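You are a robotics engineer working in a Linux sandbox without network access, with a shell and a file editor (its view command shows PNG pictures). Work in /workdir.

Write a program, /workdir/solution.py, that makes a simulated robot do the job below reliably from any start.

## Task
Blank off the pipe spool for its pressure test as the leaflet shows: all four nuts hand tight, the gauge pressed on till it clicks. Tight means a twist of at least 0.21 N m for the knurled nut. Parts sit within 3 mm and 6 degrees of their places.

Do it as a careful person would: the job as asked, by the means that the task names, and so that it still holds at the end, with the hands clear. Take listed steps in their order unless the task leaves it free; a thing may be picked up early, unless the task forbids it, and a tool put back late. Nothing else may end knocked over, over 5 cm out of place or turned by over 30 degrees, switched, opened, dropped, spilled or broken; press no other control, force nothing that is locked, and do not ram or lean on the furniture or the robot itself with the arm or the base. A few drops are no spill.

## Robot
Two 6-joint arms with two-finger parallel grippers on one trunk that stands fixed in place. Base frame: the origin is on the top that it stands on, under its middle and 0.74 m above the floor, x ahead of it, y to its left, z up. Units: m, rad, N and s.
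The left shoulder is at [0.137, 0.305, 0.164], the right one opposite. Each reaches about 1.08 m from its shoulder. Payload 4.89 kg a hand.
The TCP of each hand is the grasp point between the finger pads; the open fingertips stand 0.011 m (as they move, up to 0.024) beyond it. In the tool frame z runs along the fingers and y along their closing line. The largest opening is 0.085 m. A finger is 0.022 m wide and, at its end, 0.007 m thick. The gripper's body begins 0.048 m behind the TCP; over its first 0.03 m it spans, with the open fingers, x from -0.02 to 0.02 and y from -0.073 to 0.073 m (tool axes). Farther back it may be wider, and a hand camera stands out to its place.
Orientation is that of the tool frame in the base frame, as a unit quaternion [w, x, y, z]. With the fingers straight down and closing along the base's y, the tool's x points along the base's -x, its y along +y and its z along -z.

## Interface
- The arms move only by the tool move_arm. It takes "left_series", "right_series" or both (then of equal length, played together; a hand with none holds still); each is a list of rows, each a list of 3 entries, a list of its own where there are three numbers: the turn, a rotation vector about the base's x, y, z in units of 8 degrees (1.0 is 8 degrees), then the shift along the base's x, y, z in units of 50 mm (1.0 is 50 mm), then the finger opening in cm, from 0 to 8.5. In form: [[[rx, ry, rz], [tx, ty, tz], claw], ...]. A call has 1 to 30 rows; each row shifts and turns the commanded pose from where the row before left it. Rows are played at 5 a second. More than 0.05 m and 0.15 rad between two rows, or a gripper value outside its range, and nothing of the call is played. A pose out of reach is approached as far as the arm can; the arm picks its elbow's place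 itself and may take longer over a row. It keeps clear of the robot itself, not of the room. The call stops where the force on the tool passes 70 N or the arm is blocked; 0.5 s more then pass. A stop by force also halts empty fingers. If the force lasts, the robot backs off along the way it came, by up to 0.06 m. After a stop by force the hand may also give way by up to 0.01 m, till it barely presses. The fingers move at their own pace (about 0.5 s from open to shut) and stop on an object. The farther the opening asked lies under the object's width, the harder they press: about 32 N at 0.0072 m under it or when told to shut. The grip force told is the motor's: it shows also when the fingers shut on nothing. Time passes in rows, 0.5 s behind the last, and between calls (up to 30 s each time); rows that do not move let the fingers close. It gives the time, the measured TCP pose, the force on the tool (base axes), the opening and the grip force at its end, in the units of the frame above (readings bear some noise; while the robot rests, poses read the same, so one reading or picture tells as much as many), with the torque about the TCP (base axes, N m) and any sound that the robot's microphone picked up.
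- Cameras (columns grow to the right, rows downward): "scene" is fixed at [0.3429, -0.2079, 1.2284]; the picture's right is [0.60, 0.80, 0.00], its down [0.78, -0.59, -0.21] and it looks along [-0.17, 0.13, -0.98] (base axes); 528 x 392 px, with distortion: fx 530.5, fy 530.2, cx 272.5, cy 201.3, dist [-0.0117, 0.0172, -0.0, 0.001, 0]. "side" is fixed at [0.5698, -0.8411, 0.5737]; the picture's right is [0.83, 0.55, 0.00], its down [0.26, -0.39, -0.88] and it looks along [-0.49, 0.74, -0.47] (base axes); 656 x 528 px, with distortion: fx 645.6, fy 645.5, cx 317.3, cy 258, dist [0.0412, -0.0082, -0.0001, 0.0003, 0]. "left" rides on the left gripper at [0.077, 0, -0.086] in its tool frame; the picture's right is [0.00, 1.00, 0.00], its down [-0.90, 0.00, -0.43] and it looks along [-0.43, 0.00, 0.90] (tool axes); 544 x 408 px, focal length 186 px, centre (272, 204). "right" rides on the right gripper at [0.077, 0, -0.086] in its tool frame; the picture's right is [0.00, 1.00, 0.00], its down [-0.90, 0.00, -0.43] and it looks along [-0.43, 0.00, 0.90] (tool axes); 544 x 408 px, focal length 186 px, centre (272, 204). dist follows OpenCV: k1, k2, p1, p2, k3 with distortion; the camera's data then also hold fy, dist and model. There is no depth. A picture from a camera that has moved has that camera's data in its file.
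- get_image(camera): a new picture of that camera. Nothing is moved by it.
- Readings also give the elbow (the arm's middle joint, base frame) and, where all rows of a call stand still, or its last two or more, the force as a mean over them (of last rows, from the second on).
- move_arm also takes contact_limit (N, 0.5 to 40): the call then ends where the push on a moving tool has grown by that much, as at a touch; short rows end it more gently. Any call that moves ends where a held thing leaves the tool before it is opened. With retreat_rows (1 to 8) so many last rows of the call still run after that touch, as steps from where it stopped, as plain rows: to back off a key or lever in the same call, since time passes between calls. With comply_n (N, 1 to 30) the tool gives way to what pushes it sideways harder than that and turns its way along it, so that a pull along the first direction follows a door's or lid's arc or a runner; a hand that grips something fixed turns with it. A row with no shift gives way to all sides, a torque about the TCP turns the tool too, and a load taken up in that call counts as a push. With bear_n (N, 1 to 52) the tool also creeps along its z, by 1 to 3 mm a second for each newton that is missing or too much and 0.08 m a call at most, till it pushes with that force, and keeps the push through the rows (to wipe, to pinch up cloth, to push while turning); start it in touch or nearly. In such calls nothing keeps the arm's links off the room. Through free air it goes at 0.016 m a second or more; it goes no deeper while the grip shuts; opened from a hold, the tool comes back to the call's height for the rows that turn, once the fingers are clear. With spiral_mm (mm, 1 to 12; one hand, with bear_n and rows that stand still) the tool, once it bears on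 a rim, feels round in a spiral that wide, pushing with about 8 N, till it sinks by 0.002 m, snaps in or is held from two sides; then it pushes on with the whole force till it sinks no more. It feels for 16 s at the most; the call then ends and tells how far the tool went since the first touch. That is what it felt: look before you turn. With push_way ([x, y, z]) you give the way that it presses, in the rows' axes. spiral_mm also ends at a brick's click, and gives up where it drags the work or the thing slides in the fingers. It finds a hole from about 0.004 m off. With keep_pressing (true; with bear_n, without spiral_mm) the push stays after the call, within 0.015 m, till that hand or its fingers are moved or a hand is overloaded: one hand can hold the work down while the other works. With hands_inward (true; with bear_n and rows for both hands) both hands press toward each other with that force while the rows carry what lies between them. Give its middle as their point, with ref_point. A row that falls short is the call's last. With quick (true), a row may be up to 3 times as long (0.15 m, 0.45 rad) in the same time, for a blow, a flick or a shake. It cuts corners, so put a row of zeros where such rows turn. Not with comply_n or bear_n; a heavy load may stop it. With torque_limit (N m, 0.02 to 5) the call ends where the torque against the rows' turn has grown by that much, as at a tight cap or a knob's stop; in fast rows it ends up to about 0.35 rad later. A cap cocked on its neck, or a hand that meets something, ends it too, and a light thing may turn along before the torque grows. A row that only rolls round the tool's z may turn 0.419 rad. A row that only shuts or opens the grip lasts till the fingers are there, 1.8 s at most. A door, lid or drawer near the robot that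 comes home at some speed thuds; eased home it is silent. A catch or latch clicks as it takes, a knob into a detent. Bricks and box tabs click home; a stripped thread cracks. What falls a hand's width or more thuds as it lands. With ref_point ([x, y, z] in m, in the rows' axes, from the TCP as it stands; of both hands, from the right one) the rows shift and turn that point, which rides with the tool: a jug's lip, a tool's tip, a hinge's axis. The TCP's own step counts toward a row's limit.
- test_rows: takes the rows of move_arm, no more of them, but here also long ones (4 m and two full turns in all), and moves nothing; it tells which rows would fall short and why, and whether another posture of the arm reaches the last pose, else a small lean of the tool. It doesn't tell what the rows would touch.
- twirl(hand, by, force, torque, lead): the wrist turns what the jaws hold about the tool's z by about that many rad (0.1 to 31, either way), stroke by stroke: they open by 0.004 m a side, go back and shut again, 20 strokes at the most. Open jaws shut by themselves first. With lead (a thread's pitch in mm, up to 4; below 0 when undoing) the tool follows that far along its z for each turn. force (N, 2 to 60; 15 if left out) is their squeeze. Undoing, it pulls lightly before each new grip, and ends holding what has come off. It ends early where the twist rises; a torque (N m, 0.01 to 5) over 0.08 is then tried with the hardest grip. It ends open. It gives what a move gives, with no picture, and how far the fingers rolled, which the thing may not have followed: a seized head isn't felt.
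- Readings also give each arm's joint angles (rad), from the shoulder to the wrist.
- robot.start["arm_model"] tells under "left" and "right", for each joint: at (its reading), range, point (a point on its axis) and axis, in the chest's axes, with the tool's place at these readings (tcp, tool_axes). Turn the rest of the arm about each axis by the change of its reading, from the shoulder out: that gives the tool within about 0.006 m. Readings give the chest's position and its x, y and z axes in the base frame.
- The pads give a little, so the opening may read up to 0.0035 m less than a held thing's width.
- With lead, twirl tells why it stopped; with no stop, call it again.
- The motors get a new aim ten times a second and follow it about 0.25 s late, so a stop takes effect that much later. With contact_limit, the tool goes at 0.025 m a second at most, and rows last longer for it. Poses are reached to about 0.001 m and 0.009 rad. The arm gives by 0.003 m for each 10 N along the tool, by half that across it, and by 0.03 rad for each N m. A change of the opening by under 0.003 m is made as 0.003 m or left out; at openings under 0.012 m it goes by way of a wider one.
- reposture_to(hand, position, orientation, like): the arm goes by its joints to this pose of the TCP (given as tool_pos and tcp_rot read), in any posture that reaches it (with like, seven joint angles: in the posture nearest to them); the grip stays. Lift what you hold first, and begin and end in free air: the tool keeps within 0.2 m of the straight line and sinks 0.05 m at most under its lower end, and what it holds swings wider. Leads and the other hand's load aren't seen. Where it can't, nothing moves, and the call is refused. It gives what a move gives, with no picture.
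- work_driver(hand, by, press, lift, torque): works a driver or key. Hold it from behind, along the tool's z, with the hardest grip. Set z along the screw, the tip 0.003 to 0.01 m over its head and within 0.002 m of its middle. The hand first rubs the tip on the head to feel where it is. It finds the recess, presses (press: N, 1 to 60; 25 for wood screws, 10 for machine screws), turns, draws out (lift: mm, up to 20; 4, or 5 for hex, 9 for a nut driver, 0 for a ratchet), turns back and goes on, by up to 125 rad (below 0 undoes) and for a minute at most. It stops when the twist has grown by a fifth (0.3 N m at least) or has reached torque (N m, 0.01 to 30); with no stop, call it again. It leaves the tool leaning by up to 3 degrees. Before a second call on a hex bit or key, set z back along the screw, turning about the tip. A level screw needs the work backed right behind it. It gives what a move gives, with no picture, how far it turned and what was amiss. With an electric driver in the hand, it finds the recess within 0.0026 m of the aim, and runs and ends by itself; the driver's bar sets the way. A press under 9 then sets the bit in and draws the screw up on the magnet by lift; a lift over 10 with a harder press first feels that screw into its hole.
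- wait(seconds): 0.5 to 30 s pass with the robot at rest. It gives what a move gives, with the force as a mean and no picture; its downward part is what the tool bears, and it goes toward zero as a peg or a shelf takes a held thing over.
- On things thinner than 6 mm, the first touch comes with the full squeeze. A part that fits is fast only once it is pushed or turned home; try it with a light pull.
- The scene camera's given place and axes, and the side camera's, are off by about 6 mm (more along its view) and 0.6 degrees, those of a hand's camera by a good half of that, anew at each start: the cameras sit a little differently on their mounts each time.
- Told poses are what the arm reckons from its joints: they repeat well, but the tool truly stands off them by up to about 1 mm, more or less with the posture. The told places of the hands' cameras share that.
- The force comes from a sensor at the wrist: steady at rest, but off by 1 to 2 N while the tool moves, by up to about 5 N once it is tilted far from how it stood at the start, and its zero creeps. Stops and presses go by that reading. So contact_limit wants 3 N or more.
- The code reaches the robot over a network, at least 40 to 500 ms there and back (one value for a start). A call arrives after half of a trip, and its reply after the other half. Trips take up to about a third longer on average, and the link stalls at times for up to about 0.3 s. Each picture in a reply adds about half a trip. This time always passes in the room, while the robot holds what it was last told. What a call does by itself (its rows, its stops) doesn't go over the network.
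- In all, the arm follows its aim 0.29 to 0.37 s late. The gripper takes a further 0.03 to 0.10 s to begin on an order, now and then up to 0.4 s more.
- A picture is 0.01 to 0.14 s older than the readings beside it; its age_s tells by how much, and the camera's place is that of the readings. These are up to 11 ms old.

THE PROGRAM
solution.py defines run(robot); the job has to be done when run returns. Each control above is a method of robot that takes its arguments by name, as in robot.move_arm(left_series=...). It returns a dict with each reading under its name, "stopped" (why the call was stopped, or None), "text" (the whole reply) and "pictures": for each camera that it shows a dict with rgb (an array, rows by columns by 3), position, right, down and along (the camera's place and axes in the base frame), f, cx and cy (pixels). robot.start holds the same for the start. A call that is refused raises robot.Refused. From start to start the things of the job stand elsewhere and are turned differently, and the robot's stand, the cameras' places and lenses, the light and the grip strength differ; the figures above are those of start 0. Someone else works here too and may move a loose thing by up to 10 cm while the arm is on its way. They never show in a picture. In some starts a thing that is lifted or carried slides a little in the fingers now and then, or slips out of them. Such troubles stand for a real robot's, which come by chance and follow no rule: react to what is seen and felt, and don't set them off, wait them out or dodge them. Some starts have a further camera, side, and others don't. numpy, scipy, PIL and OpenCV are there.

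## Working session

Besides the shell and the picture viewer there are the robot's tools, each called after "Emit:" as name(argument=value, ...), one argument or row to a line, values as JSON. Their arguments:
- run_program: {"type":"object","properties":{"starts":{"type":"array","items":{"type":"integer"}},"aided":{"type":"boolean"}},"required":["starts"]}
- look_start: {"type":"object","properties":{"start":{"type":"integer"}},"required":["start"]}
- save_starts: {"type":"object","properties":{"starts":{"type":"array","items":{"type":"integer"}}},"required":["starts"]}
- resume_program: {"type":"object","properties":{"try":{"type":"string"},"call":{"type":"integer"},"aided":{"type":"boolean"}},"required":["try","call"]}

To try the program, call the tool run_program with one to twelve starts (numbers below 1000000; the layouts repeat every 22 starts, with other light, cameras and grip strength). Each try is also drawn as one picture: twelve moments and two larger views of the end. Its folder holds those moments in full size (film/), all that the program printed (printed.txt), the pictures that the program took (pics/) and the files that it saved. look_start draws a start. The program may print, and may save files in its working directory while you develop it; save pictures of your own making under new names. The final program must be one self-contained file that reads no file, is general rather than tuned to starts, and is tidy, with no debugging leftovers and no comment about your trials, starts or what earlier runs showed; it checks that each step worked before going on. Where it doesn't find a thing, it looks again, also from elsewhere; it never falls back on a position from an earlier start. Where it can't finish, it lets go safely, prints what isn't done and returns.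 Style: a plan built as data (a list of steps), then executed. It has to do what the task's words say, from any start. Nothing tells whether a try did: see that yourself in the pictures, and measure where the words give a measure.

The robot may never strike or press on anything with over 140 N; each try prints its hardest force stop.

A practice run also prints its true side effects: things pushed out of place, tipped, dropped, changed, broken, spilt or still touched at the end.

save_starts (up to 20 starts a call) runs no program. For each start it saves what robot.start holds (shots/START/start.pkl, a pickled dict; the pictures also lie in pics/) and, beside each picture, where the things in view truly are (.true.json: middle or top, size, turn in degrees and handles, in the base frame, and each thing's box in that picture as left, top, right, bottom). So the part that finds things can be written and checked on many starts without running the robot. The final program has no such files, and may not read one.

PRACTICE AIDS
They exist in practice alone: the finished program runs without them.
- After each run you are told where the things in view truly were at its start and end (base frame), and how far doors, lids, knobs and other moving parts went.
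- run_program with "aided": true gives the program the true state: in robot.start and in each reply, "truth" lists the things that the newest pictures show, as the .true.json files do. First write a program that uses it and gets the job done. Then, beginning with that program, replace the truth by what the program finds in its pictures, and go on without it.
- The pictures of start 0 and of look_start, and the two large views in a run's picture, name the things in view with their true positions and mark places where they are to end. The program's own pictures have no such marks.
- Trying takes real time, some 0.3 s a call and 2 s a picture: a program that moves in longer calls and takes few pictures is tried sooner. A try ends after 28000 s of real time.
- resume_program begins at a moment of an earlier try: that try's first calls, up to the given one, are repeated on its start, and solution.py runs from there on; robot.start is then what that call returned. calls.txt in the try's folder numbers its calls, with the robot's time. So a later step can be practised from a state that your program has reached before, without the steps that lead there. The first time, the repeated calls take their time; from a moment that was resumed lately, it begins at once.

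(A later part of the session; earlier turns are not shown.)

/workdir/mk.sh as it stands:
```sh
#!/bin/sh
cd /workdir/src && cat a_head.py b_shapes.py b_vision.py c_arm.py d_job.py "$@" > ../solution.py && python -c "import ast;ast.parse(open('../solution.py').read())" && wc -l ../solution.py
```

```bash
cd /workdir; ./mk.sh; cat src/a_head.py; sed -n 1,330p src/d_job.py
```

```text
1700 ../solution.py
"""Blank off a pipe spool: gasket, cover, four washers, four nuts, gauge.

PLAN, at the end, lists the steps.  Each one checks its result and is tried again if that is not right.
The parts are found by laying their outlines on the edges in the hand cameras' pictures, and put on by touch.
Each side of the bench is served by the arm from the other side, which has the room to turn its hand there.

Units: m, rad, N.  Places are in the base frame unless a comment says otherwise.
"""
from collections import namedtuple
from contextlib import contextmanager, suppress
from copy import copy
from dataclasses import dataclass, field, replace
from itertools import groupby, product

import cv2
import numpy as np
from scipy.ndimage import maximum_filter
from scipy.spatial.transform import Rotation

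UP = np.array([0.0, 0.0, 1.0])
TAU = 2 * np.pi


class Trouble(Exception):
    """A step did not turn out as it should."""


def spin(vector):
    return Rotation.from_rotvec(vector).as_matrix()


def turn_between(first, second):
    return Rotation.from_matrix(second @ first.T).as_rotvec()


def tipping(axis):
    """The shortest turn that takes the vertical to this axis."""
    about = np.cross(UP, axis)
    size = np.linalg.norm(about)
    return about * (np.arctan2(size, axis[2]) / size if size > 1e-9 else 0.0)


def angle_between(first, second):
    return float(np.arctan2(np.linalg.norm(np.cross(first, second)), first @ second))


def heading(angle):
    return np.array([np.cos(angle), np.sin(angle), 0.0])


def wrap(angle, period=TAU):
    return (angle + period / 2) % period - period / 2


def at_height(point, z):
    return np.array([point[0], point[1], z])


def apart(first, second):
    """Distance seen from above."""
    return float(np.hypot(first[0] - second[0], first[1] - second[1]))



# ---------------------------------------------------------------- the job

@dataclass(eq=False)
class Kind:
    """What is known of a kind of part: how to find it, how to hold it, how it goes on."""
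    shape: Shape
    count: int
    rests: list             # sets of poses in which it may lie, the likely ones first
    proof: float            # the least score that shows it
    width: float = 0.0      # between the pads
    opening: float = 0.0    # of the fingers on their way to it
    squeeze: float = 0.0    # the opening asked for to hold it
    depth: float = 0.0      # its middle lies this far beyond the TCP
    aside: float = 0.0      # and this far along the closing line
    seat: float = 0.0       # the height of its foot when it has been put on
    entry: float = 0.0      # how far it slips over the studs or the nipple to get there
    slack: float = 0.006    # if it stays higher than that by this much, it is caught
    push: float = 4.0       # the force at which it counts as touching down
    period: float = 0.0     # the turn after which it fits again; 0 if it fits any way round
    slant: float = 0.1      # how far the hand may lean to put it on
    rise: float = 0.02      # how far it must go straight up to come free of its stand
    ledge: float = 0.0      # the fingertips can't go deeper than this over its foot


def round_by(step):
    return range(0, 360, step)


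GASKETS = Kind(GASKET, 1, [resting(GASKET, (0.0015, 0.0095, 0.0175)),
                           resting(GASKET, (0.011, 0.018), (12,), round_by(45))], 0.2,
               width=0.0205, opening=0.034, squeeze=0.015, depth=0.0205, aside=0.0335,
               seat=0.0815, entry=0.004, slack=0.005, slant=0.5, rise=0.004)
COVERS = Kind(COVER, 1, [resting(COVER, (0.021,), (0,), range(0, 90, 15)),
                         resting(COVER, (0.026, 0.031), (8,), round_by(60), range(0, 90, 30))], 0.2,
              width=0.024, opening=0.046, squeeze=0.0, depth=0.017,
              seat=0.084, entry=0.031, push=8.0, period=TAU / 4, slant=0.45, rise=0.006, ledge=0.012)
WASHERS = Kind(WASHER, 4, [resting(WASHER, (0.0025, 0.0105, 0.0205)),
                           resting(WASHER, (0.008, 0.016), (22,), round_by(45))
                           + resting(WASHER, (0.021,), (45,), round_by(45))], 0.3,
               width=0.0295, opening=0.042, squeeze=0.022, depth=0.0195, seat=0.0965, entry=0.0185,
               slack=0.009, push=3.5, slant=0.45)
NUTS = Kind(NUT, 4, [resting(NUT, (0.017, 0.025)),
                     resting(NUT, (0.007, 0.015), (180,)) + resting(NUT, (0.015, 0.023), (64, 90), round_by(30))
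                     + resting(NUT, (0.021,), (25, 155), round_by(45))], 0.12,
            width=0.0295, opening=0.041, squeeze=0.022, depth=0.015, seat=0.1116, entry=0.005, slack=0.003)
GAUGES = Kind(GAUGE, 1, [resting(GAUGE, (0.0785,), (0,), (0, 90)),
                         resting(GAUGE, (0.0705, 0.0785, 0.0905), (0,), range(0, 180, 20)),
                         resting(GAUGE, (0.014, 0.022), (90,), round_by(20))
                         + resting(GAUGE, (0.031, 0.038), (77,), round_by(20), (90,))], 0.13,
              width=0.0625, opening=WIDE_OPEN, squeeze=0.0, depth=0.0065,
              seat=0.116, entry=0.014, push=9.0, period=TAU, slant=0.5)
PEGS = Kind(PEG, 4, [resting(PEG, (0.016,))], 0.25)
KINDS = {kind.shape: kind for kind in (GAUGES, COVERS, GASKETS, NUTS, WASHERS, PEGS)}

CENTRE = np.zeros(3)
BARRED = 1e4                            # the cost of a pose for which there is no room
BOARD = 0.008                           # the thickness of the board that the parts lie on
KERB = 0.01                             # the height of the boards' and the spool's base plate's edges, at most
EAVES = 0.066                           # the height of the underside of the spool's flange
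PITCH_RANGE = np.radians([-30, 65])     # of the hand about its closing line; positive lifts the camera
FEELERS = (-0.0004, -0.0004, -0.003, 0.0025)    # where a part is offered, along the tool's x
WIGGLES = ((0.0005, 0.0018), (0.002, 0.0032))
THREAD_LEAD = 0.0015 / TAU
NUT_HOME = 0.1015                       # the height of a nut's foot on its washer
TIGHT, AMPLY_TIGHT = 0.21, 0.32         # N m


def pitch_cost(pitch):
    """What speaks against leaning the hand so far."""
    return 2 * (pitch / PITCH_RANGE[int(pitch > 0)]) ** 2


def setting_down(twist):
    """For a thing held with this twist: cost and pitch of the best way to stand it, or else lay it, down."""
    return min((10 * abs(rest) + pitch_cost(pitch), pitch)
               for rest in (0.0, -TAU / 4, TAU / 4, TAU / 2) for pitch in [wrap(rest - twist)]
               if PITCH_RANGE[0] <= pitch <= PITCH_RANGE[1])


def floor_under(thing):
    """The height of the bench, the board or the part of the spool that the thing is over."""
    return thing.foot if thing.foot > 0.06 else BOARD * (thing.foot > BOARD / 2)


def side_of(thing):
    """The side of the bench on which the thing lies; 0 where both arms serve."""
    return np.sign(thing.middle[1]) if abs(thing.middle[1]) > 0.06 and thing.pos[2] < 0.06 else 0


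def turned_right(thing, views):
    """The thing, with its turn about its own axis read from the cover's holes or the gauge's dial."""
    if thing.shape is COVER:
        return spun(thing, views)
    if thing.shape is GAUGE and dial_votes(thing, views) < 0:
        return fit(thing.moved(0.0, thing.axis * TAU / 2), views, freedom(0.001, 0.001, 0.0003, 0, 0, 0.02), (2.0, 1.5))
    return thing


def pitched(yaw, pitch):
    """The hand at the origin, leaning about its closing line."""
    return Pose(CENTRE, yaw, pitch * heading(yaw + TAU / 4))


class Job:
    """What is known of the bench, and the steps that change it."""

    def __init__(self, robot):
        self.robot = robot
        self.arm, self.other = sorted((Arm(robot, side) for side in ("left", "right")),
                                      key=lambda arm: -abs(arm.pose.pos[1]))
        self.nipple = np.zeros(4)       # evidence of the side nipple on each side of the spool
        self.loose = []                 # things on the bench, as last seen
        self.fitted = []                # things on the spool, in the spool's frame
        self.held = None                # the thing in the fingers, in the tool frame
        self.source = None              # the same thing as it lay before
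        self.surveys = {}               # the latest views of each area
        self.kerbs = np.zeros((0, 3))   # low obstacles round the thing that was last looked at, as discs
        self.hints = []                 # all finds of the latest search, however faint
        self.phantoms = []              # places where a close look showed nothing
        self.tried = []                 # places from which a thing was to be taken
        self.missed = []                # grips that were tried
        self.sides = {}                 # the side of the bench on which each kind was seen
        self.retrying = False

    # What stands where

    def on_spool(self, thing):
        return thing.carried(self.arm.spool.pos, self.arm.spool.rot)

    def fixed(self):
        """The spool and what is on it."""
        return [self.arm.spool, *map(self.on_spool, self.fitted)] if self.arm.spool else []

    def posts(self, but=None):
        return [post for thing in self.fixed() + self.loose if thing is not but for post in thing.posts()]

    def hollow_posts(self, but):
        """The same obstacles, but with the room under the flange left open round the pipe and the side nipple."""
        spool = self.arm.spool
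        nipple = spool.world(0.055 * heading(self.nipple.argmax() * TAU / 4))
        return [Post(*spool.pos[:2], 0.03, EAVES), Post(*nipple[:2], 0.016, 0.046, bottom=0.03),
                *(post._replace(bottom=EAVES) for thing in self.fixed() for post in thing.posts()),
                *(post for thing in self.loose if thing is not but for post in thing.posts())]

    def sheltered(self, thing):
        """Whether the thing lies under the spool's flange."""
        return apart(thing.middle, self.arm.spool.pos) < 0.075 and thing.middle[2] < 0.04

    def known(self, kind):
        return [thing for thing in self.loose if thing.shape is kind.shape]

    def missing(self, kind):
        return kind.count - sum(thing.shape is kind.shape for thing in self.fitted)

    def fitted_at(self, kind, place):
        there = (thing for thing in self.fitted if thing.shape is kind.shape and apart(thing.pos, place) < 0.01)
        return next(there, None)

    def posts_round(self, place):
        """The obstacles that stand higher than this place, apart from those right on it."""
        return [post for post in self.posts() if post.top > place[2] + 0.004 and apart(post, place) > 0.01]

    # Getting about

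    def cost(self, pose, extra, claw, posts):
        """What speaks against a pose: the hand is cramped there, or has far to turn."""
        gaps = self.arm.gaps([pose.shifted(z * UP) for z in (0.0, 0.02, 0.05)], claw, posts)
        return extra + crowding(gaps) + 0.05 * abs(pose.yaw - self.arm.aim.yaw) + BARRED * (gaps.min() < -0.001)

    def choose(self, options, claw, posts):
        """Of these pairs of pose and cost, the best that the arm can get to."""
        rated = sorted(((self.cost(*option, claw, posts), option[0]) for option in options), key=lambda pair: pair[0])
        for cost, pose in rated[:16]:
            if cost < BARRED and self.arm.route(pose, claw, self.posts()):
                return pose
        raise Trouble("there is no room for the hand")

    def go_to(self, options, claw=WIDE_OPEN):
        self.arm.travel(self.choose(options, claw, self.posts()), claw, self.posts())

    def look_from(self, options, claw=WIDE_OPEN):
        """Take a picture from the best of these poses; each picture also tells something of the side nipple."""
        self.go_to(options, claw)
        view = self.arm.look()
        if self.arm.lens.any():
            self.nipple += side_nipple(view, *self.fixed())
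        return view

    def take_up(self, side):
        """Work on this side of the bench (+1 left, -1 right) with the arm from the other one."""
        if side == -self.arm.works_on:
            gate = np.array([LANE_X, 0.0, LEVELS[-1]])
            self.go_to([(Pose(gate, yaw), 0.0) for yaw in self.arm.yaws(gate)])
            self.arm.leave()
            self.arm, self.other = self.other, self.arm
            self.arm.spool = self.arm.spool or self.other.spool
            self.arm.enter()
        self.find_spool()

    def get_ready(self):
        """Park one arm and bring the other over the bench."""
        for arm in (self.other, self.arm):
            arm.draw_back()
        self.other.leave()
        self.arm.enter()

    # Looking

    def find_spool(self):
        """Find the spool, and learn from views round it how the camera sits on its mount."""
        arm = self.arm
        if arm.lens.any():
            return
        again = self.retrying
        views = [self.look_from([(Pose(np.array([LANE_X, 0.0, 0.33]), yaw), 0.0)
                                 for yaw in ((-2.0, 2.0) if again else (0.0,))])]
        rough = [arm.spool] if arm.spool else search(
            resting(SPOOL, (SPOOL.middle,), (0,), range(-40, 45, 10)), views,
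            np.array([0.0, -0.2, 0.0]), np.array([0.3, 0.2, 0.0]), tries=6)
        if not rough or rough[0].score < 0.1:
            raise Trouble("the spool is not in view")
        spool = replace(rough[0], pos=at_height(rough[0].pos, 0.0), rot=spin(UP * rough[0].yaw),
                        shape=SPOOL if self.missing(COVERS) else COVERED_SPOOL)
        yaws = arm.yaws(spool.pos)
        for index, yaw in enumerate(np.linspace(yaws[0] + 0.1, yaws[-1] - 0.1, 5)):
            views.append(self.look_from([
                (Pose(at_height(spool.pos, z) + ahead * heading(yaw), yaw), 10 * z + 5 * ahead)
                for z in ((0.23, 0.26) if (index + again) % 2 else (0.17, 0.2, 0.24))
                for ahead in (-0.01, 0.01, 0.03, 0.05)]))
        lens, spool = calibrate(spool, views)
        if spool.score < 0.2:
            raise Trouble("the views of the spool do not agree")
        arm.lens, arm.spool = lens, replace(spool, shape=SPOOL)

    def trust(self, thing, views):
        """A find counts for less if only one view bears it out, or if a near look has shown nothing there."""
        lone = min(rate(thing, [view])[0] for view in views) < 0.2 * thing.score
        return 0.7 ** lone * 0.5 ** sum(apart(thing.middle, place) < 0.02 for place in self.phantoms)

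    def scan(self, views, middle, half, wanted, near=False):
        """Note the things that the views show in this area; only the wanted kind is sought in odd poses."""
        fresh = []
        for kind in KINDS.values():
            others = self.fixed() + [thing for thing in self.loose if thing.shape not in (kind.shape, PEG)]
            screened = [view.behind(others) for view in views]
            expected = self.missing(kind) - sum(apart(thing.middle, middle) > np.hypot(*half[:2])
                                                for thing in self.known(kind))
            found = []
            for rests in kind.rests if kind is wanted else kind.rests[:1]:
                if near or sum(thing.score > 2 * kind.proof for thing in found) < max(expected, kind is wanted):
                    found += search(rests, screened, middle - half, middle + half, 4 + 4 * expected + len(rests) // 4)
            if not near:
                found = [replace(thing, score=thing.score * self.trust(thing, screened)) for thing in found]
            found = [thing for thing in distinct(sorted(found, key=lambda thing: -thing.score))
                     if not any(thing.within(other) for other in others)]
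            if kind is wanted:
                self.hints += found
            found = [thing for thing in found if thing.score > kind.proof * (0.75 if near and kind is wanted else 1)]
            kept = distinct(found + self.known(kind))[:self.missing(kind)]
            self.loose = [thing for thing in self.loose if thing.shape is not kind.shape] + kept
            fresh += [thing for thing in kept if thing in found]
        return fresh

    def survey(self, side, wanted, again=False):
        """Look over one side of the bench, or (side 0) over the top of the spool, from two places."""
        self.take_up(side)
        spool = self.arm.spool
        if side:
            middle, half = np.array([LANE_X, side * 0.22, 0.0]), np.array([0.215, 0.24, 0.0])
            beyond = np.array([0.0, max(0.0, -side * spool.pos[1]) / 2, 0.0])       # up to the spool's middle
        else:
            middle = at_height(spool.pos, (SPOOL if self.missing(COVERS) else COVERED_SPOOL).middle)
            half, beyond = np.array([0.06, 0.06, 0.0]), CENTRE
        shifts = (-0.07, 0.07) if again else (0.0, 0.0)
        turns = sorted((0.0, TAU / 2), key=lambda turn: abs(wrap(turn - self.arm.aim.yaw)))
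        views = [self.look_from([(Pose(np.array([middle[0], middle[1] + shift, z]), yaw),
                                  10 * z + 3 * abs(wrap(yaw - turn)))
                                 for z in (0.22, 0.26) for yaw in self.arm.yaws(middle, turn, TAU / 12)])
                 for turn, shift in zip(turns, shifts)]
        self.surveys[side] = views
        for thing in self.scan(views, middle - side * beyond, half + beyond, wanted):
            self.sides.setdefault(thing.shape, side)

    def areas(self, kind=None):
        """The areas in the order in which to search them, twice over."""
        side = self.arm.works_on
        side = self.sides.get(kind and kind.shape) or (-side if [*self.surveys] == [side] else side)
        return 2 * [side, 0, -side]

    def guesses(self, kind):
        """Where a near look may yet show a thing: at the best of the faint finds, and under the flange."""
        nooks = [kind.rests[0][1].moved(self.arm.spool.pos + 0.05 * heading(step * TAU / 6))
                 for step in range(6) if kind in (WASHERS, NUTS)]
        return distinct(sorted(self.hints, key=lambda thing: -thing.score))[:2] + nooks

    def find(self, kind):
        """A loose thing of this kind; the bench is searched when some are not accounted for."""
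        self.hints = []
        for lap, side in enumerate(self.areas(kind)):
            if len(self.known(kind)) >= (self.missing(kind) if lap < 3 else 1):
                break
            self.survey(side, kind, again=lap >= 3)
        for guess in self.guesses(kind):
            if not self.known(kind):
                self.take_up(side_of(guess))
                self.loose.append(guess)
                with suppress(Trouble):
                    self.close_up(kind, guess)
        if not self.known(kind):
            raise Trouble(f"no loose {kind.shape.name} is in view")
        thing = min(self.known(kind), key=lambda thing: apart(thing.middle, self.arm.spool.pos)
                    + sum(apart(thing.middle, place) < 0.01 for place in self.tried))
        self.tried.append(thing.middle)
        self.take_up(side_of(thing))
        return thing

    def vantages(self, thing, yaw, eyes=()):
        """Poses from which to look at the thing, with their costs: best near, at this yaw, unlike these eyes."""
        posts, aheads = FIXTURES + self.hollow_posts(but=thing), (0.0, -0.04 if self.sheltered(thing) else 0.04)
        low = at_height(thing.middle, max(thing.hull()[:, 2].max() + 0.045, thing.middle[2] + 0.075))
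        for turn, *offset in product(self.arm.yaws(low, yaw, 0.45), aheads, (0.0, -0.06, 0.06), (0.0, 0.04, 0.08)):
            pose = Pose(low + spin(UP * turn) @ offset, turn)
            sight = np.linspace(pose.eye, thing.middle + 0.02 * UP, 15)
            hidden = ramp(clearance(sight, posts).min(), 0.012, -0.005)
            alike = sum(ramp(angle_between(pose.eye - thing.middle, eye - thing.middle), 0.8, 0.2) for eye in eyes)
            yield pose, 0.3 * abs(turn - yaw) + 12 * np.linalg.norm(offset) + 4 * float(hidden + alike)

    def close_up(self, kind, thing):
```

```bash
cd /workdir; sed -n 330,790p src/d_job.py
```

```text
    def close_up(self, kind, thing):
        """The thing as near views from three sides show it."""
        for _ in range(3):
            others = self.posts(but=thing)
            grip, _ = min(self.grips(kind, thing), key=lambda pair: self.cost(*pair, kind.opening, others))
            views = []
            try:
                for last in (False, False, True):
                    eyes = [view.eye for view in views] + [grip.shifted(0.06 * UP).eye] * (not last)
                    views.append(self.look_from(self.vantages(thing, grip.yaw, eyes), max(kind.opening, 0.06)))
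            finally:
                self.loose.remove(thing)
                self.phantoms.append(thing.middle)
            area = at_height(thing.middle, thing.foot if thing.foot > 0.06 else 0.0), np.array([0.04, 0.04, 0.0])
            seen = [one for one in self.scan(views, *area, kind, near=True)
                    if one.shape is kind.shape and rate(one, views[-1:])[0] > 0.3 * one.score]
            if not seen:
                raise Trouble(f"the {kind.shape.name} is not where it was")
            self.phantoms.pop()
            thing, before = min(seen, key=lambda one: apart(one.middle, thing.middle)), thing
            if apart(thing.middle, before.middle) < 0.015:
                break
        self.loose.remove(thing)
        self.loose.append(turned_right(thing, views))
        self.kerbs = self.kerbs_round(thing, views)
        return self.loose[-1]

    def kerbs_round(self, thing, views):
        """What stands a little above the bench near the thing: the boards, by their colour, and the base plate."""
        spots = at_height(thing.middle, BOARD) + lattice((-0.09, -0.09), (0.09, 0.09), 0.0025)
        coloured, seen = np.zeros((2, len(spots)))
        for view in views:
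            (pixels,), (free,) = view.behind(self.fixed() + self.loose).locate(spots)
            coloured, seen = coloured + free * (sample(view.colours[GREY], pixels) < 0.3), seen + free
        plate = self.arm.spool.local(spots) @ spin(UP * self.nipple.argmax() * TAU / 4)
        raised = (coloured > 0.7 * seen) | (np.abs(plate) < (0.065, 0.08, 1.0)).all(1)
        beside = np.hypot(*(spots - thing.middle).T[:2]) > thing.shape.radius + 0.001
        return spots[raised & beside & (floor_under(thing) == 0)] * (1, 1, 0) + (0, 0, 0.002)

    # Picking up

    def grips(self, kind, thing):
        """Poses, with their costs, in which the fingers close level and square to the thing's axis."""
        tips, floor = hand_balls(kind.width), floor_under(thing) + kind.ledge
        soles = np.array([(x, side * y, finger_reach(kind.width) - back) for x, side, y, back in product(
            (-0.011, 0.0, 0.011), (-1, 1), (kind.width / 2, kind.opening / 2 + 0.007), (0.0, 0.008))])
        if np.sin(thing.tilt) > 0.08:
            yaws = self.arm.yaws(thing.middle, np.arctan2(thing.axis[1], thing.axis[0]), TAU / 2)
        elif kind is GAUGES:
            yaws = self.arm.yaws(thing.middle, thing.yaw, TAU / 2)
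        else:
            yaws = self.arm.yaws(thing.middle, 0.0, 0.13 if thing.tilt < 0.1 else 0.35)
        for yaw in yaws:
            tilt = np.arctan2(thing.axis @ heading(yaw), thing.axis[2]) if thing.tilt > 0.08 else 0.0
            pitches = {float(np.clip(tilt, *PITCH_RANGE)), *np.radians(range(-30, 66, 5) if tilt else (-24, -12, 12))}
            for pitch, side in product(pitches, (-1, 1) if kind.aside else (1,)):
                pose = pitched(yaw, pitch)
                pose.pos = thing.middle + pose.rot @ (0.0, side * kind.aside, -kind.depth)
                lowest_tip = (pose.pos[2] + tips[:, :3] @ pose.rot[2] - tips[:, 3]).min()
                cost = pitch_cost(pitch) + setting_down(tilt - pitch)[0] + (0.5 if tilt else 6) * (pitch != tilt)
                if kind.aside:      # the gasket's stand is square to the spool, and its rails are in the way
                    cost += 6 * np.sin(2 * (yaw - self.arm.spool.yaw)) ** 2
                cost += 4 * sum(apart(pose.pos, miss.pos) < 0.01 and abs(wrap(yaw - miss.yaw, TAU / 2)) < 0.4
                                and np.linalg.norm(pose.lean - miss.lean) < 0.3 for miss in self.missed)
                on_kerb = floor == 0 and room(pose.pos + soles @ pose.rot.T, self.kerbs).min() < 0.0015
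                cost += on_kerb * (3 if thing.middle[2] > KERB else BARRED)
                yield pose.shifted(UP * max(0.0, floor + on_kerb * KERB + 0.0012 - lowest_tip)), cost

    def cramped(self, kind, thing, posts):
        """What speaks against the best grip on the thing."""
        grips = list(self.grips(kind, thing))
        return min(self.cost(*grip, kind.opening, posts) for grip in grips[::len(grips) // 60 * 2 + 1])

    def ways_out(self, kind, thing, posts):
        """Shifts by which the thing can slide over the bench, with what speaks against a grip after each."""
        taller = [post[:3] for post in FIXTURES + posts if post.top > floor_under(thing) + 0.004]
        for size, step in product((0.025, 0.055), range(16)):
            way = size * heading(step * TAU / 16)
            gaps = room(np.linspace(thing.middle, thing.middle + way, 12), np.vstack([taller, self.kerbs]))
            if gaps.min() > min(gaps[0], thing.shape.radius) - 0.003:
                yield way, min(self.cramped(kind, thing.moved(way), posts), 200.0)

    def drag(self, kind, thing):
        """Press on the thing with shut fingers, and draw it to where it can be gripped; tell how far."""
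        arm, posts = self.arm, self.posts(but=thing)
        top = at_height(thing.middle, thing.hull()[:, 2].max())
        corners = np.array([(x, y, finger_reach(0.0)) for x in (-0.011, 0.011) for y in (-0.007, 0.007)])
        leans = [np.zeros(3)] + [size * heading(step * TAU / 8) for size in (0.2, 0.45) for step in range(8)]
        ways = sorted(self.ways_out(kind, thing, posts), key=lambda pair: pair[1])[:5]
        options = []
        for (way, cost), yaw, lean in product(ways, arm.yaws(top, 0.0, TAU / 16), leans):
            pose = Pose(CENTRE, yaw, lean)
            tips = corners @ pose.rot.T
            lowest = tips[tips[:, 2] < tips[:, 2].min() + 0.002].mean(0)
            pose.pos = top + kind.aside * way / np.linalg.norm(way) - lowest
            gaps = arm.gaps([pose.shifted(share * way) for share in (0.3, 0.65, 1.0)], 0.0, posts)
            cost += 6 * np.linalg.norm(lean) + crowding(gaps) + BARRED * (gaps.min() < 0.002)
            options.append((pose, cost, way))
        pose = self.choose([option[:2] for option in options], 0.0, posts)
        way = next(way for one, _, way in options if one is pose)
        arm.travel(pose.shifted(0.02 * UP), 0.0, self.posts())
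        if not arm.feel(pose.pos[2] - 0.008, 4.0) or arm.pose.pos[2] > pose.pos[2] + 0.004:
            raise Trouble(f"the fingers did not come down on the {kind.shape.name}")
        arm.slide(way)
        arm.move(arm.aim.shifted(0.03 * UP))
        return at_height(arm.pose.pos - pose.pos, 0.0)

    def fish_out(self, kind, thing):
        """Reach under the flange with the hand leaning far out, pinch the thing and bring it into the open."""
        arm, posts, hollow = self.arm, self.posts(but=thing), self.hollow_posts(but=thing)
        claw, options = kind.opening + 0.004, []
        pad, corner = (np.array([x, 0.0, finger_reach(claw) - back]) for x, back in ((-0.006, 0.005), (-0.011, 0.0)))
        for yaw, pitch, size in product(arm.yaws(thing.middle, 0.0, 0.2), np.radians((40, 50, 60)), (0.045, 0.07)):
            pose, way = pitched(yaw, pitch), size * heading(yaw)
            pose.pos = thing.middle - pose.rot @ pad
            pose.pos[2] = max(pose.pos[2], KERB + 0.003 - pose.rot[2] @ corner)
            gaps = arm.gaps(pose.shifted(way).steps_to(pose, 0.01), claw, hollow)
            cramped = min(self.cramped(kind, thing.moved(way), posts), 20.0) if gaps.min() > 0 else BARRED
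            options.append((pose.shifted(way), crowding(gaps) + cramped, way))
        pose = self.choose([option[:2] for option in options], claw, posts)
        way = next(way for one, _, way in options if one is pose)
        arm.travel(pose.shifted(0.01 * UP), claw, self.posts())
        arm.feel(pose.pos[2], 4.0)
        arm.play(arm.aim.steps_to(arm.aim.shifted(-way), 0.005), contact_limit=6.0)
        arm.feel(pose.pos[2] - 0.004, 4.0)
        arm.grip(0.015)
        arm.move(arm.aim.shifted(0.003 * UP), pose.at(arm.aim.pos[2] + 0.003))
        arm.feel(pose.pos[2] - 0.02, 4.0)
        arm.grip(claw)
        arm.move(arm.aim.shifted(0.04 * UP))
        return way

    def pick(self, kind):
        """Find a loose part of this kind, grip it and lift it."""
        thing = self.close_up(kind, self.find(kind))
        tries = sum(apart(thing.middle, place) < 0.01 for place in self.tried)
        if thing.hull()[:, 2].max() < 0.045 and kind is not COVERS and (
                tries % 3 == 0 or self.cramped(kind, thing, self.posts(but=thing)) > BARRED):
            thing.pos = thing.pos + (self.fish_out if self.sheltered(thing) else self.drag)(kind, thing)
            thing = self.close_up(kind, thing)
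        arm, others = self.arm, self.posts(but=thing)
        grip = self.choose(self.grips(kind, thing), kind.opening, others)
        hover = grip.shifted(UP * (thing.hull()[:, 2].max() - thing.middle[2] + 0.035))
        if apart(hover.pos, arm.aim.pos) > 0.05 or arm.gaps(arm.path([hover], 0.01), arm.claw, others).min() < 0.003:
            arm.travel(hover, kind.opening, self.posts())
        arm.move(hover, claw=kind.opening)
        arm.settle(hover)
        self.missed.append(grip)
        self.loose.remove(thing)
        flush = grip.pos[2] - finger_reach(kind.width) < floor_under(thing) + 0.002    # the tips are to touch down
        if arm.feel(grip.pos[2] - 0.005 * flush, 5.0) and arm.pose.pos[2] > grip.pos[2] + 0.004:
            raise Trouble(f"the hand met something on its way down to the {kind.shape.name}")
        arm.grip(kind.squeeze)
        if arm.gap < (0.02 if kind is GAUGES else kind.width - 0.004) or arm.gap > kind.width + 0.005:
            raise Trouble(f"the fingers did not get the {kind.shape.name}")
        rot = arm.pose.rot
        held = thing.carried(-rot.T @ arm.pose.pos, rot.T)
        self.hold(held.moved((0.0, np.sign(held.middle[1]) * kind.aside - held.middle[1], 0.0)))
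        self.source = thing
        arm.lift(others, kind.rise if thing.foot < 0.06 else 0.035)

    def hold(self, thing):
        """Note what is in the fingers, in the tool frame."""
        self.held = thing
        self.arm.load = NO_LOAD if thing is None else thing.hull()[::2]

    def holding(self):
        """Whether the part still keeps the fingers apart."""
        return self.held is not None and self.arm.gap > max(KINDS[self.held.shape].squeeze, 0.01) + 0.0025

    def twist(self):
        """How far the held thing's axis is turned, about the closing line, from the tool's."""
        return float(np.arctan2(-self.held.axis[0], -self.held.axis[2]))

    def watch_held(self):
        """See how the held thing sits in the fingers now."""
        pos, rot = self.arm.pose.pos, self.arm.pose.rot
        view = self.arm.look()
        seen = in_fingers(self.held.carried(pos, rot), view, self.arm.pose)
        if seen.shape is COVER:
            turn = wrap(spun(seen, [view]).yaw - seen.yaw, COVERS.period)
            seen = seen.moved(0.0, seen.axis * turn * (1.0 if abs(turn) > 0.025 else 0.4))
        if not self.holding():
            raise Trouble(f"the {seen.shape.name} has left the fingers")
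        if seen.score > 0.12:
            self.hold(seen.carried(-rot.T @ pos, rot.T))

    def let_go(self):
        """Open the fingers and rise clear."""
        kind = KINDS[self.held.shape] if self.held else None
        self.hold(None)
        self.arm.grip(kind.opening if kind else min(max(self.arm.gap + 0.008, self.arm.claw), WIDE_OPEN))
        self.arm.move(self.arm.aim.at(max(self.arm.aim.pos[2] + 0.05, LEVELS[0])))

    # Putting down

    def free_sites(self, radius):
        """Places on the bench that the latest views show as flat and bare, with their roughness."""
        patch = np.array([point for point in lattice((-radius, -radius), (radius, radius), 0.002)
                          if np.hypot(*point[:2]) < radius])
        sites = lattice((0.08, -0.3), (0.26, 0.3), 0.02) + UP * BOARD / 2
        roughness = np.full(len(sites), np.inf)
        for view in self.surveys.get(self.arm.works_on, []):
            pixels, free = view.behind(self.fixed()).locate(patch, sites)
            rough = np.sort(np.linalg.norm(sample(view.ridges, pixels, 2), axis=-1), axis=1)[:, -len(patch) // 25:]
            roughness = np.where(free.all(1), np.minimum(roughness, rough.mean(1)), roughness)
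        return [(at_height(sites[index], BOARD), roughness[index])
                for index in np.argsort(roughness)[:40] if roughness[index] < 0.5]

    def regrip_cost(self, kind, thing, posts):
        """What would speak against taking the thing up again so as to right it, if it lay there."""
        if thing.tilt < 0.1:
            return 0.0
        grips = sorted(self.grips(kind, thing), key=lambda pair: pair[1])[:4]
        with self.arm.unladen():
            return min(40.0, *(self.cost(*grip, kind.opening, posts) for grip in grips))

    def put_aside(self):
        """Set the held thing down, as nearly upright as the hand can turn it: on a free spot, or where it lay."""
        arm, held, kind = self.arm, self.held, KINDS[self.held.shape]
        pitch = setting_down(self.twist())[1]
        sites = self.free_sites(held.shape.radius + 0.008)
        if self.source.foot < 0.06:
            sites.append((at_height(self.source.middle, max(self.source.foot, BOARD)), 0.4))
        options, posts = [], self.posts()
        for site, roughness in sites:
            for yaw in arm.yaws(site, 0.0, 0.5):
                pose = pitched(yaw, pitch)
                there = held.carried(CENTRE, pose.rot)
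                pose.pos = at_height(site - there.middle, site[2] + 0.004 - there.foot)
                regrip = self.regrip_cost(kind, held.carried(pose.pos, pose.rot), posts)
                options.append((pose, 5 * roughness + regrip))
        pose = self.choose(options, kind.opening, posts)
        arm.travel(pose.shifted(0.02 * UP), arm.claw, posts)
        if not arm.feel(pose.pos[2] - 0.03, kind.push):
            raise Trouble("the bench did not take the part")
        self.loose.append(replace(held.carried(arm.pose.pos, arm.pose.rot), score=1.0))
        self.let_go()

    # Putting on

    def placings(self, kind, goal):
        """Poses, with their costs, that bring the held thing to the goal."""
        twist = self.twist() if abs(self.twist()) > 0.07 else 0.0
        first = goal.yaw - self.held.carried(CENTRE, pitched(0.0, -twist).rot).yaw if kind.period else 0.0
        for yaw in self.arm.yaws(goal.pos, first, kind.period or 0.13):
            pose = pitched(yaw, -twist)
            outward = (goal.pos - self.arm.spool.pos) @ heading(yaw)      # best seen against the cover
            yield pose.shifted(goal.pos - pose.rot @ self.held.pos), 10 * outward

    def seated(self, kind, height):
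        """Whether the held thing has sunk to its place; a nut's thread must also stand a light pull."""
        arm = self.arm
        seated = arm.pose.pos[2] < height and (kind is not NUTS or arm.feel(arm.pose.pos[2] + 0.004, 4.0, 0.002))
        if not self.holding():
            raise Trouble(f"the {kind.shape.name} has left the fingers")
        return seated

    def seat(self, kind, goal):
        """Lower the held thing over the studs or the nipple; where it catches, feel round for the way in."""
        arm = self.arm
        with arm.unladen():
            pose = self.choose(self.placings(kind, goal), kind.opening, self.posts_round(goal.pos))
        above = max(kind.entry, 0.118 - goal.pos[2]) + 0.007
        arm.travel(pose.shifted(UP * (above + 0.004)), arm.claw, self.posts())
        for offset in FEELERS:
            self.watch_held()
            if abs(self.twist()) > kind.slant:
                break
            pose = min(self.placings(kind, goal), key=lambda pair: abs(pair[0].yaw - pose.yaw))[0]
            home = max(pose.pos[2], goal.pos[2] + finger_reach(kind.width)) + kind.slack
            arm.settle(pose.shifted(offset * pose.rot[:, 0] + UP * above))
            if not arm.feel(pose.pos[2] - 0.012, kind.push, 0.0025):
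                break
            for radii in (None, *WIGGLES):
                if radii:
                    arm.wiggle(*radii)
                if self.seated(kind, home):
                    return
            arm.move(arm.aim.at(max(arm.pose.pos[2] + 0.004, pose.pos[2] + above)))
        raise Trouble(f"the {kind.shape.name} does not go on")

    def shows(self, goal):
        """Whether a look from above shows the thing at its place."""
        kind = KINDS[goal.shape]
        eyes = []
        for _ in range(2):
            view = self.look_from(self.vantages(goal, self.arm.aim.yaw, eyes), max(kind.opening, 0.06))
            eyes.append(view.eye)
            seen = nudged(goal, view.behind([thing for thing in self.fixed() if thing.shape is NUT]), 0.003)
            if seen.score > 0.7 * kind.proof and apart(seen.middle, goal.middle) < 0.004 + 0.003 * (kind is GASKETS):
                return kind is not GAUGES or dial_votes(seen, [view]) >= 0
        return False

    def fetch(self, kind):
        """Get a part into the fingers, the right way up; one that has tumbled is set down and taken anew."""
        for _ in range(4):
            if not self.holding():
                self.pick(kind)
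            if abs(self.twist()) < kind.slant:
                return
            self.put_aside()
        raise Trouble(f"the {kind.shape.name} is not upright")

    def put_on(self, kind, place):
        """Fetch a part, put it on the spool and see that it is there."""
        part = Thing(kind.shape, at_height(place, kind.seat))
        if self.holding() or not (self.retrying and self.shows(self.on_spool(part))):
            self.fetch(kind)
            self.seat(kind, self.on_spool(part))
            self.let_go()
            if not self.shows(self.on_spool(part)):
                raise Trouble(f"the {kind.shape.name} is not seen in its place")
        self.fitted.append(part)

    def still_on(self, kind, place):
        """The part at this place of the spool; if after a trouble it is not seen there, one is put on anew."""
        part = self.fitted_at(kind, place)
        if part and self.retrying and not self.shows(self.on_spool(part)):
            self.fitted.remove(part)
        if not self.fitted_at(kind, place):
            self.put_on(kind, place)
        return self.fitted_at(kind, place)

    def close_in(self, kind, pose):
        """Bring the open fingers down round a part that is on the spool."""
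        hover = pose.shifted(UP * (kind.shape.radius + 0.025))
        self.arm.travel(hover, kind.opening, self.posts())
        self.arm.settle(hover)
        if self.arm.feel(pose.pos[2], 5.0):
            raise Trouble(f"the hand met something on its way down to the {kind.shape.name}")

    def press_home(self):
        """Push the gauge down till it clicks, and try it with a light pull."""
        arm, gauge = self.arm, self.on_spool(self.still_on(GAUGES, CENTRE))
        pos = gauge.middle + UP * GAUGES.depth
        self.close_in(GAUGES, self.choose([(Pose(pos, yaw), 0.0) for yaw in arm.yaws(pos, gauge.yaw, TAU / 2)],
                                          GAUGES.opening, [post for post in self.posts() if post.top < 0.14]))
        arm.grip(GAUGES.squeeze)
        if abs(arm.gap - GAUGES.width) > 0.004:
            raise Trouble("the gauge is not between the fingers")
        tare = arm.force[2]
        while "heard" not in arm.text and arm.force[2] < tare + 40 and arm.aim.pos[2] > pos[2] - 0.025:
            arm.play([arm.aim.shifted(-0.003 * UP)] * 2)
        arm.move(arm.aim.at(arm.pose.pos[2] - 0.001))
        fast = arm.feel(arm.pose.pos[2] + 0.006, 6.0)
        self.let_go()
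        if not fast:
            raise Trouble("the gauge has not clicked home")

    def face_spool(self):
        """Turn the spool's frame so that its x points away from the side nipple, as the dial is to."""
        for lap, side in enumerate(self.areas()):
            if np.sort(self.nipple)[-1] > 3 * np.sort(self.nipple)[-2] + 0.2:
                turn = spin(UP * (self.nipple.argmax() + 2) * TAU / 4)
                self.nipple = np.roll(self.nipple, 2 - self.nipple.argmax())
                self.fitted = [thing.carried(CENTRE, turn.T) for thing in self.fitted]
                for arm in (self.arm, self.other):
                    arm.spool = arm.spool and replace(arm.spool, rot=arm.spool.rot @ turn)
                return
            self.survey(side, None, again=lap >= 3)
        raise Trouble("the spool's side nipple is not in view")

    # Turning the nuts

    def reach_nut(self, nut):
        """Bring the open fingers round a nut, at the start of their longest free turn; tell where that ends."""
        arm, pos = self.arm, self.on_spool(nut).middle + UP * NUTS.depth
        yaws, posts = arm.yaws(pos, 0.0, 0.1), self.posts_round(at_height(pos, NUT_HOME))
        free = [arm.gaps([Pose(at_height(pos, 0.133), yaw)], NUTS.opening, posts).min() > 0.003 for yaw in yaws]
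        span = max((list(run) for clear, run in groupby(zip(free, yaws), lambda pair: pair[0]) if clear),
                   key=len, default=[])
        while len(span) > 8:
            top, bottom = Pose(pos, span[-1][1]), Pose(pos, span[0][1])
            if not arm.route(top, NUTS.opening, self.posts()):
                span = span[:-2]
            elif not arm.reaches([top.at(LEVELS[0]), top, bottom]):
                span = span[2:]
            else:
                self.close_in(NUTS, top)
                return bottom.yaw
        raise Trouble("there is no room to turn the nut")

    def regrip(self, pose, claw):
        """Open, turn the hand back to this pose and close on the nut."""
        arm = self.arm
        back = arm.aim.steps_to(pose, swing=0.41)
        arm.play([arm.aim, *back, pose, pose], [NUTS.opening] * (len(back) + 2) + [claw])
        if abs(arm.gap - NUTS.width) > 0.003:
            raise Trouble("the nut is not between the fingers")

    def run_down(self, place):
        """Spin a nut down its stud, stroke by stroke, until it meets the washer."""
        arm, nut = self.arm, self.still_on(NUTS, place)
        end = self.reach_nut(nut)
        top, turned, stalls = arm.aim, 0.0, 0
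        while turned < 60 and stalls < 2:
            self.regrip(top.at(self.on_spool(nut).middle[2] + NUTS.depth), 0.025)
            bottom = replace(arm.aim.shifted(-UP * THREAD_LEAD * (top.yaw - end)), yaw=end)
            stop = arm.play(arm.aim.steps_to(bottom, swing=0.41), torque_limit=0.1)
            stroke = top.yaw - arm.pose.yaw
            turned += stroke
            nut.pos = at_height(nut.pos, max(nut.pos[2] - THREAD_LEAD * stroke, NUT_HOME))
            stalls = stalls + 1 + (nut.pos[2] < NUT_HOME + 0.002) if stop else 0
        self.let_go()
        if not stalls or nut.pos[2] > NUT_HOME + 0.003:
            raise Trouble("the nut does not run down to its washer")

    def tighten(self, place):
        """Turn a nut on with the hardest grip, in small steps, measuring the twist."""
        arm, nut = self.arm, self.still_on(NUTS, place)
        end = self.reach_nut(nut)
        top, tare, twists = arm.aim, arm.torque[2], [0.0]
        for _ in range(3):
            self.regrip(top, 0.0)
            while arm.aim.yaw > max(end, top.yaw - 1.0) and sorted(twists)[-2:][0] < AMPLY_TIGHT:
                arm.play([replace(arm.aim, yaw=arm.aim.yaw - 0.06)] * 2)
                twists.append(arm.torque[2] - tare)
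            if max(twists) > AMPLY_TIGHT:
                break
        self.let_go()
        if max(twists) < TIGHT + 0.03:
            raise Trouble(f"the nut took a twist of only {max(twists):.2f} N m")

    # When things go wrong

    def recover(self):
        """Put down what is still held, and get the hand clear."""
        if self.holding():
            self.arm.move(self.arm.aim.at(max(self.arm.aim.pos[2] + 0.04, LEVELS[0])))
            self.put_aside()
        else:
            self.let_go()

    def stand_clear(self):
        """End with an empty hand, high above the work."""
        if self.holding():
            self.arm.feel(0.0, 4.0)
        self.let_go()
        self.arm.move(self.arm.aim.at(0.32), claw=WIDE_OPEN)


# ---------------------------------------------------------------- the plan

STUDS = list(enumerate(BOLT_CIRCLE, 1))
PLAN = [
    ("get the arms ready", Job.get_ready),
    ("find the spool", Job.find_spool),
    ("lay the gasket on", Job.put_on, GASKETS, CENTRE),
    ("put the cover on", Job.put_on, COVERS, CENTRE),
    *((f"put washer {number} on", Job.put_on, WASHERS, stud) for number, stud in STUDS),
    *(step for number, stud in STUDS for step in ((f"put nut {number} on", Job.put_on, NUTS, stud),
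                                                  (f"run nut {number} down", Job.run_down, stud))),
    *((f"tighten nut {number}", Job.tighten, stud) for number, stud in STUDS),
    ("see which way the gauge is to face", Job.face_spool),
    ("set the gauge on", Job.put_on, GAUGES, CENTRE),
    ("press the gauge home", Job.press_home),
]
ATTEMPTS = 10
```

```bash
cd /workdir; ./mk.sh; awk 'length>120' solution.py | wc -l; python -m py_compile solution.py && echo ok; rm -rf src_055; cp -r src src_055
```

```text
1700 ../solution.py
0
ok
```

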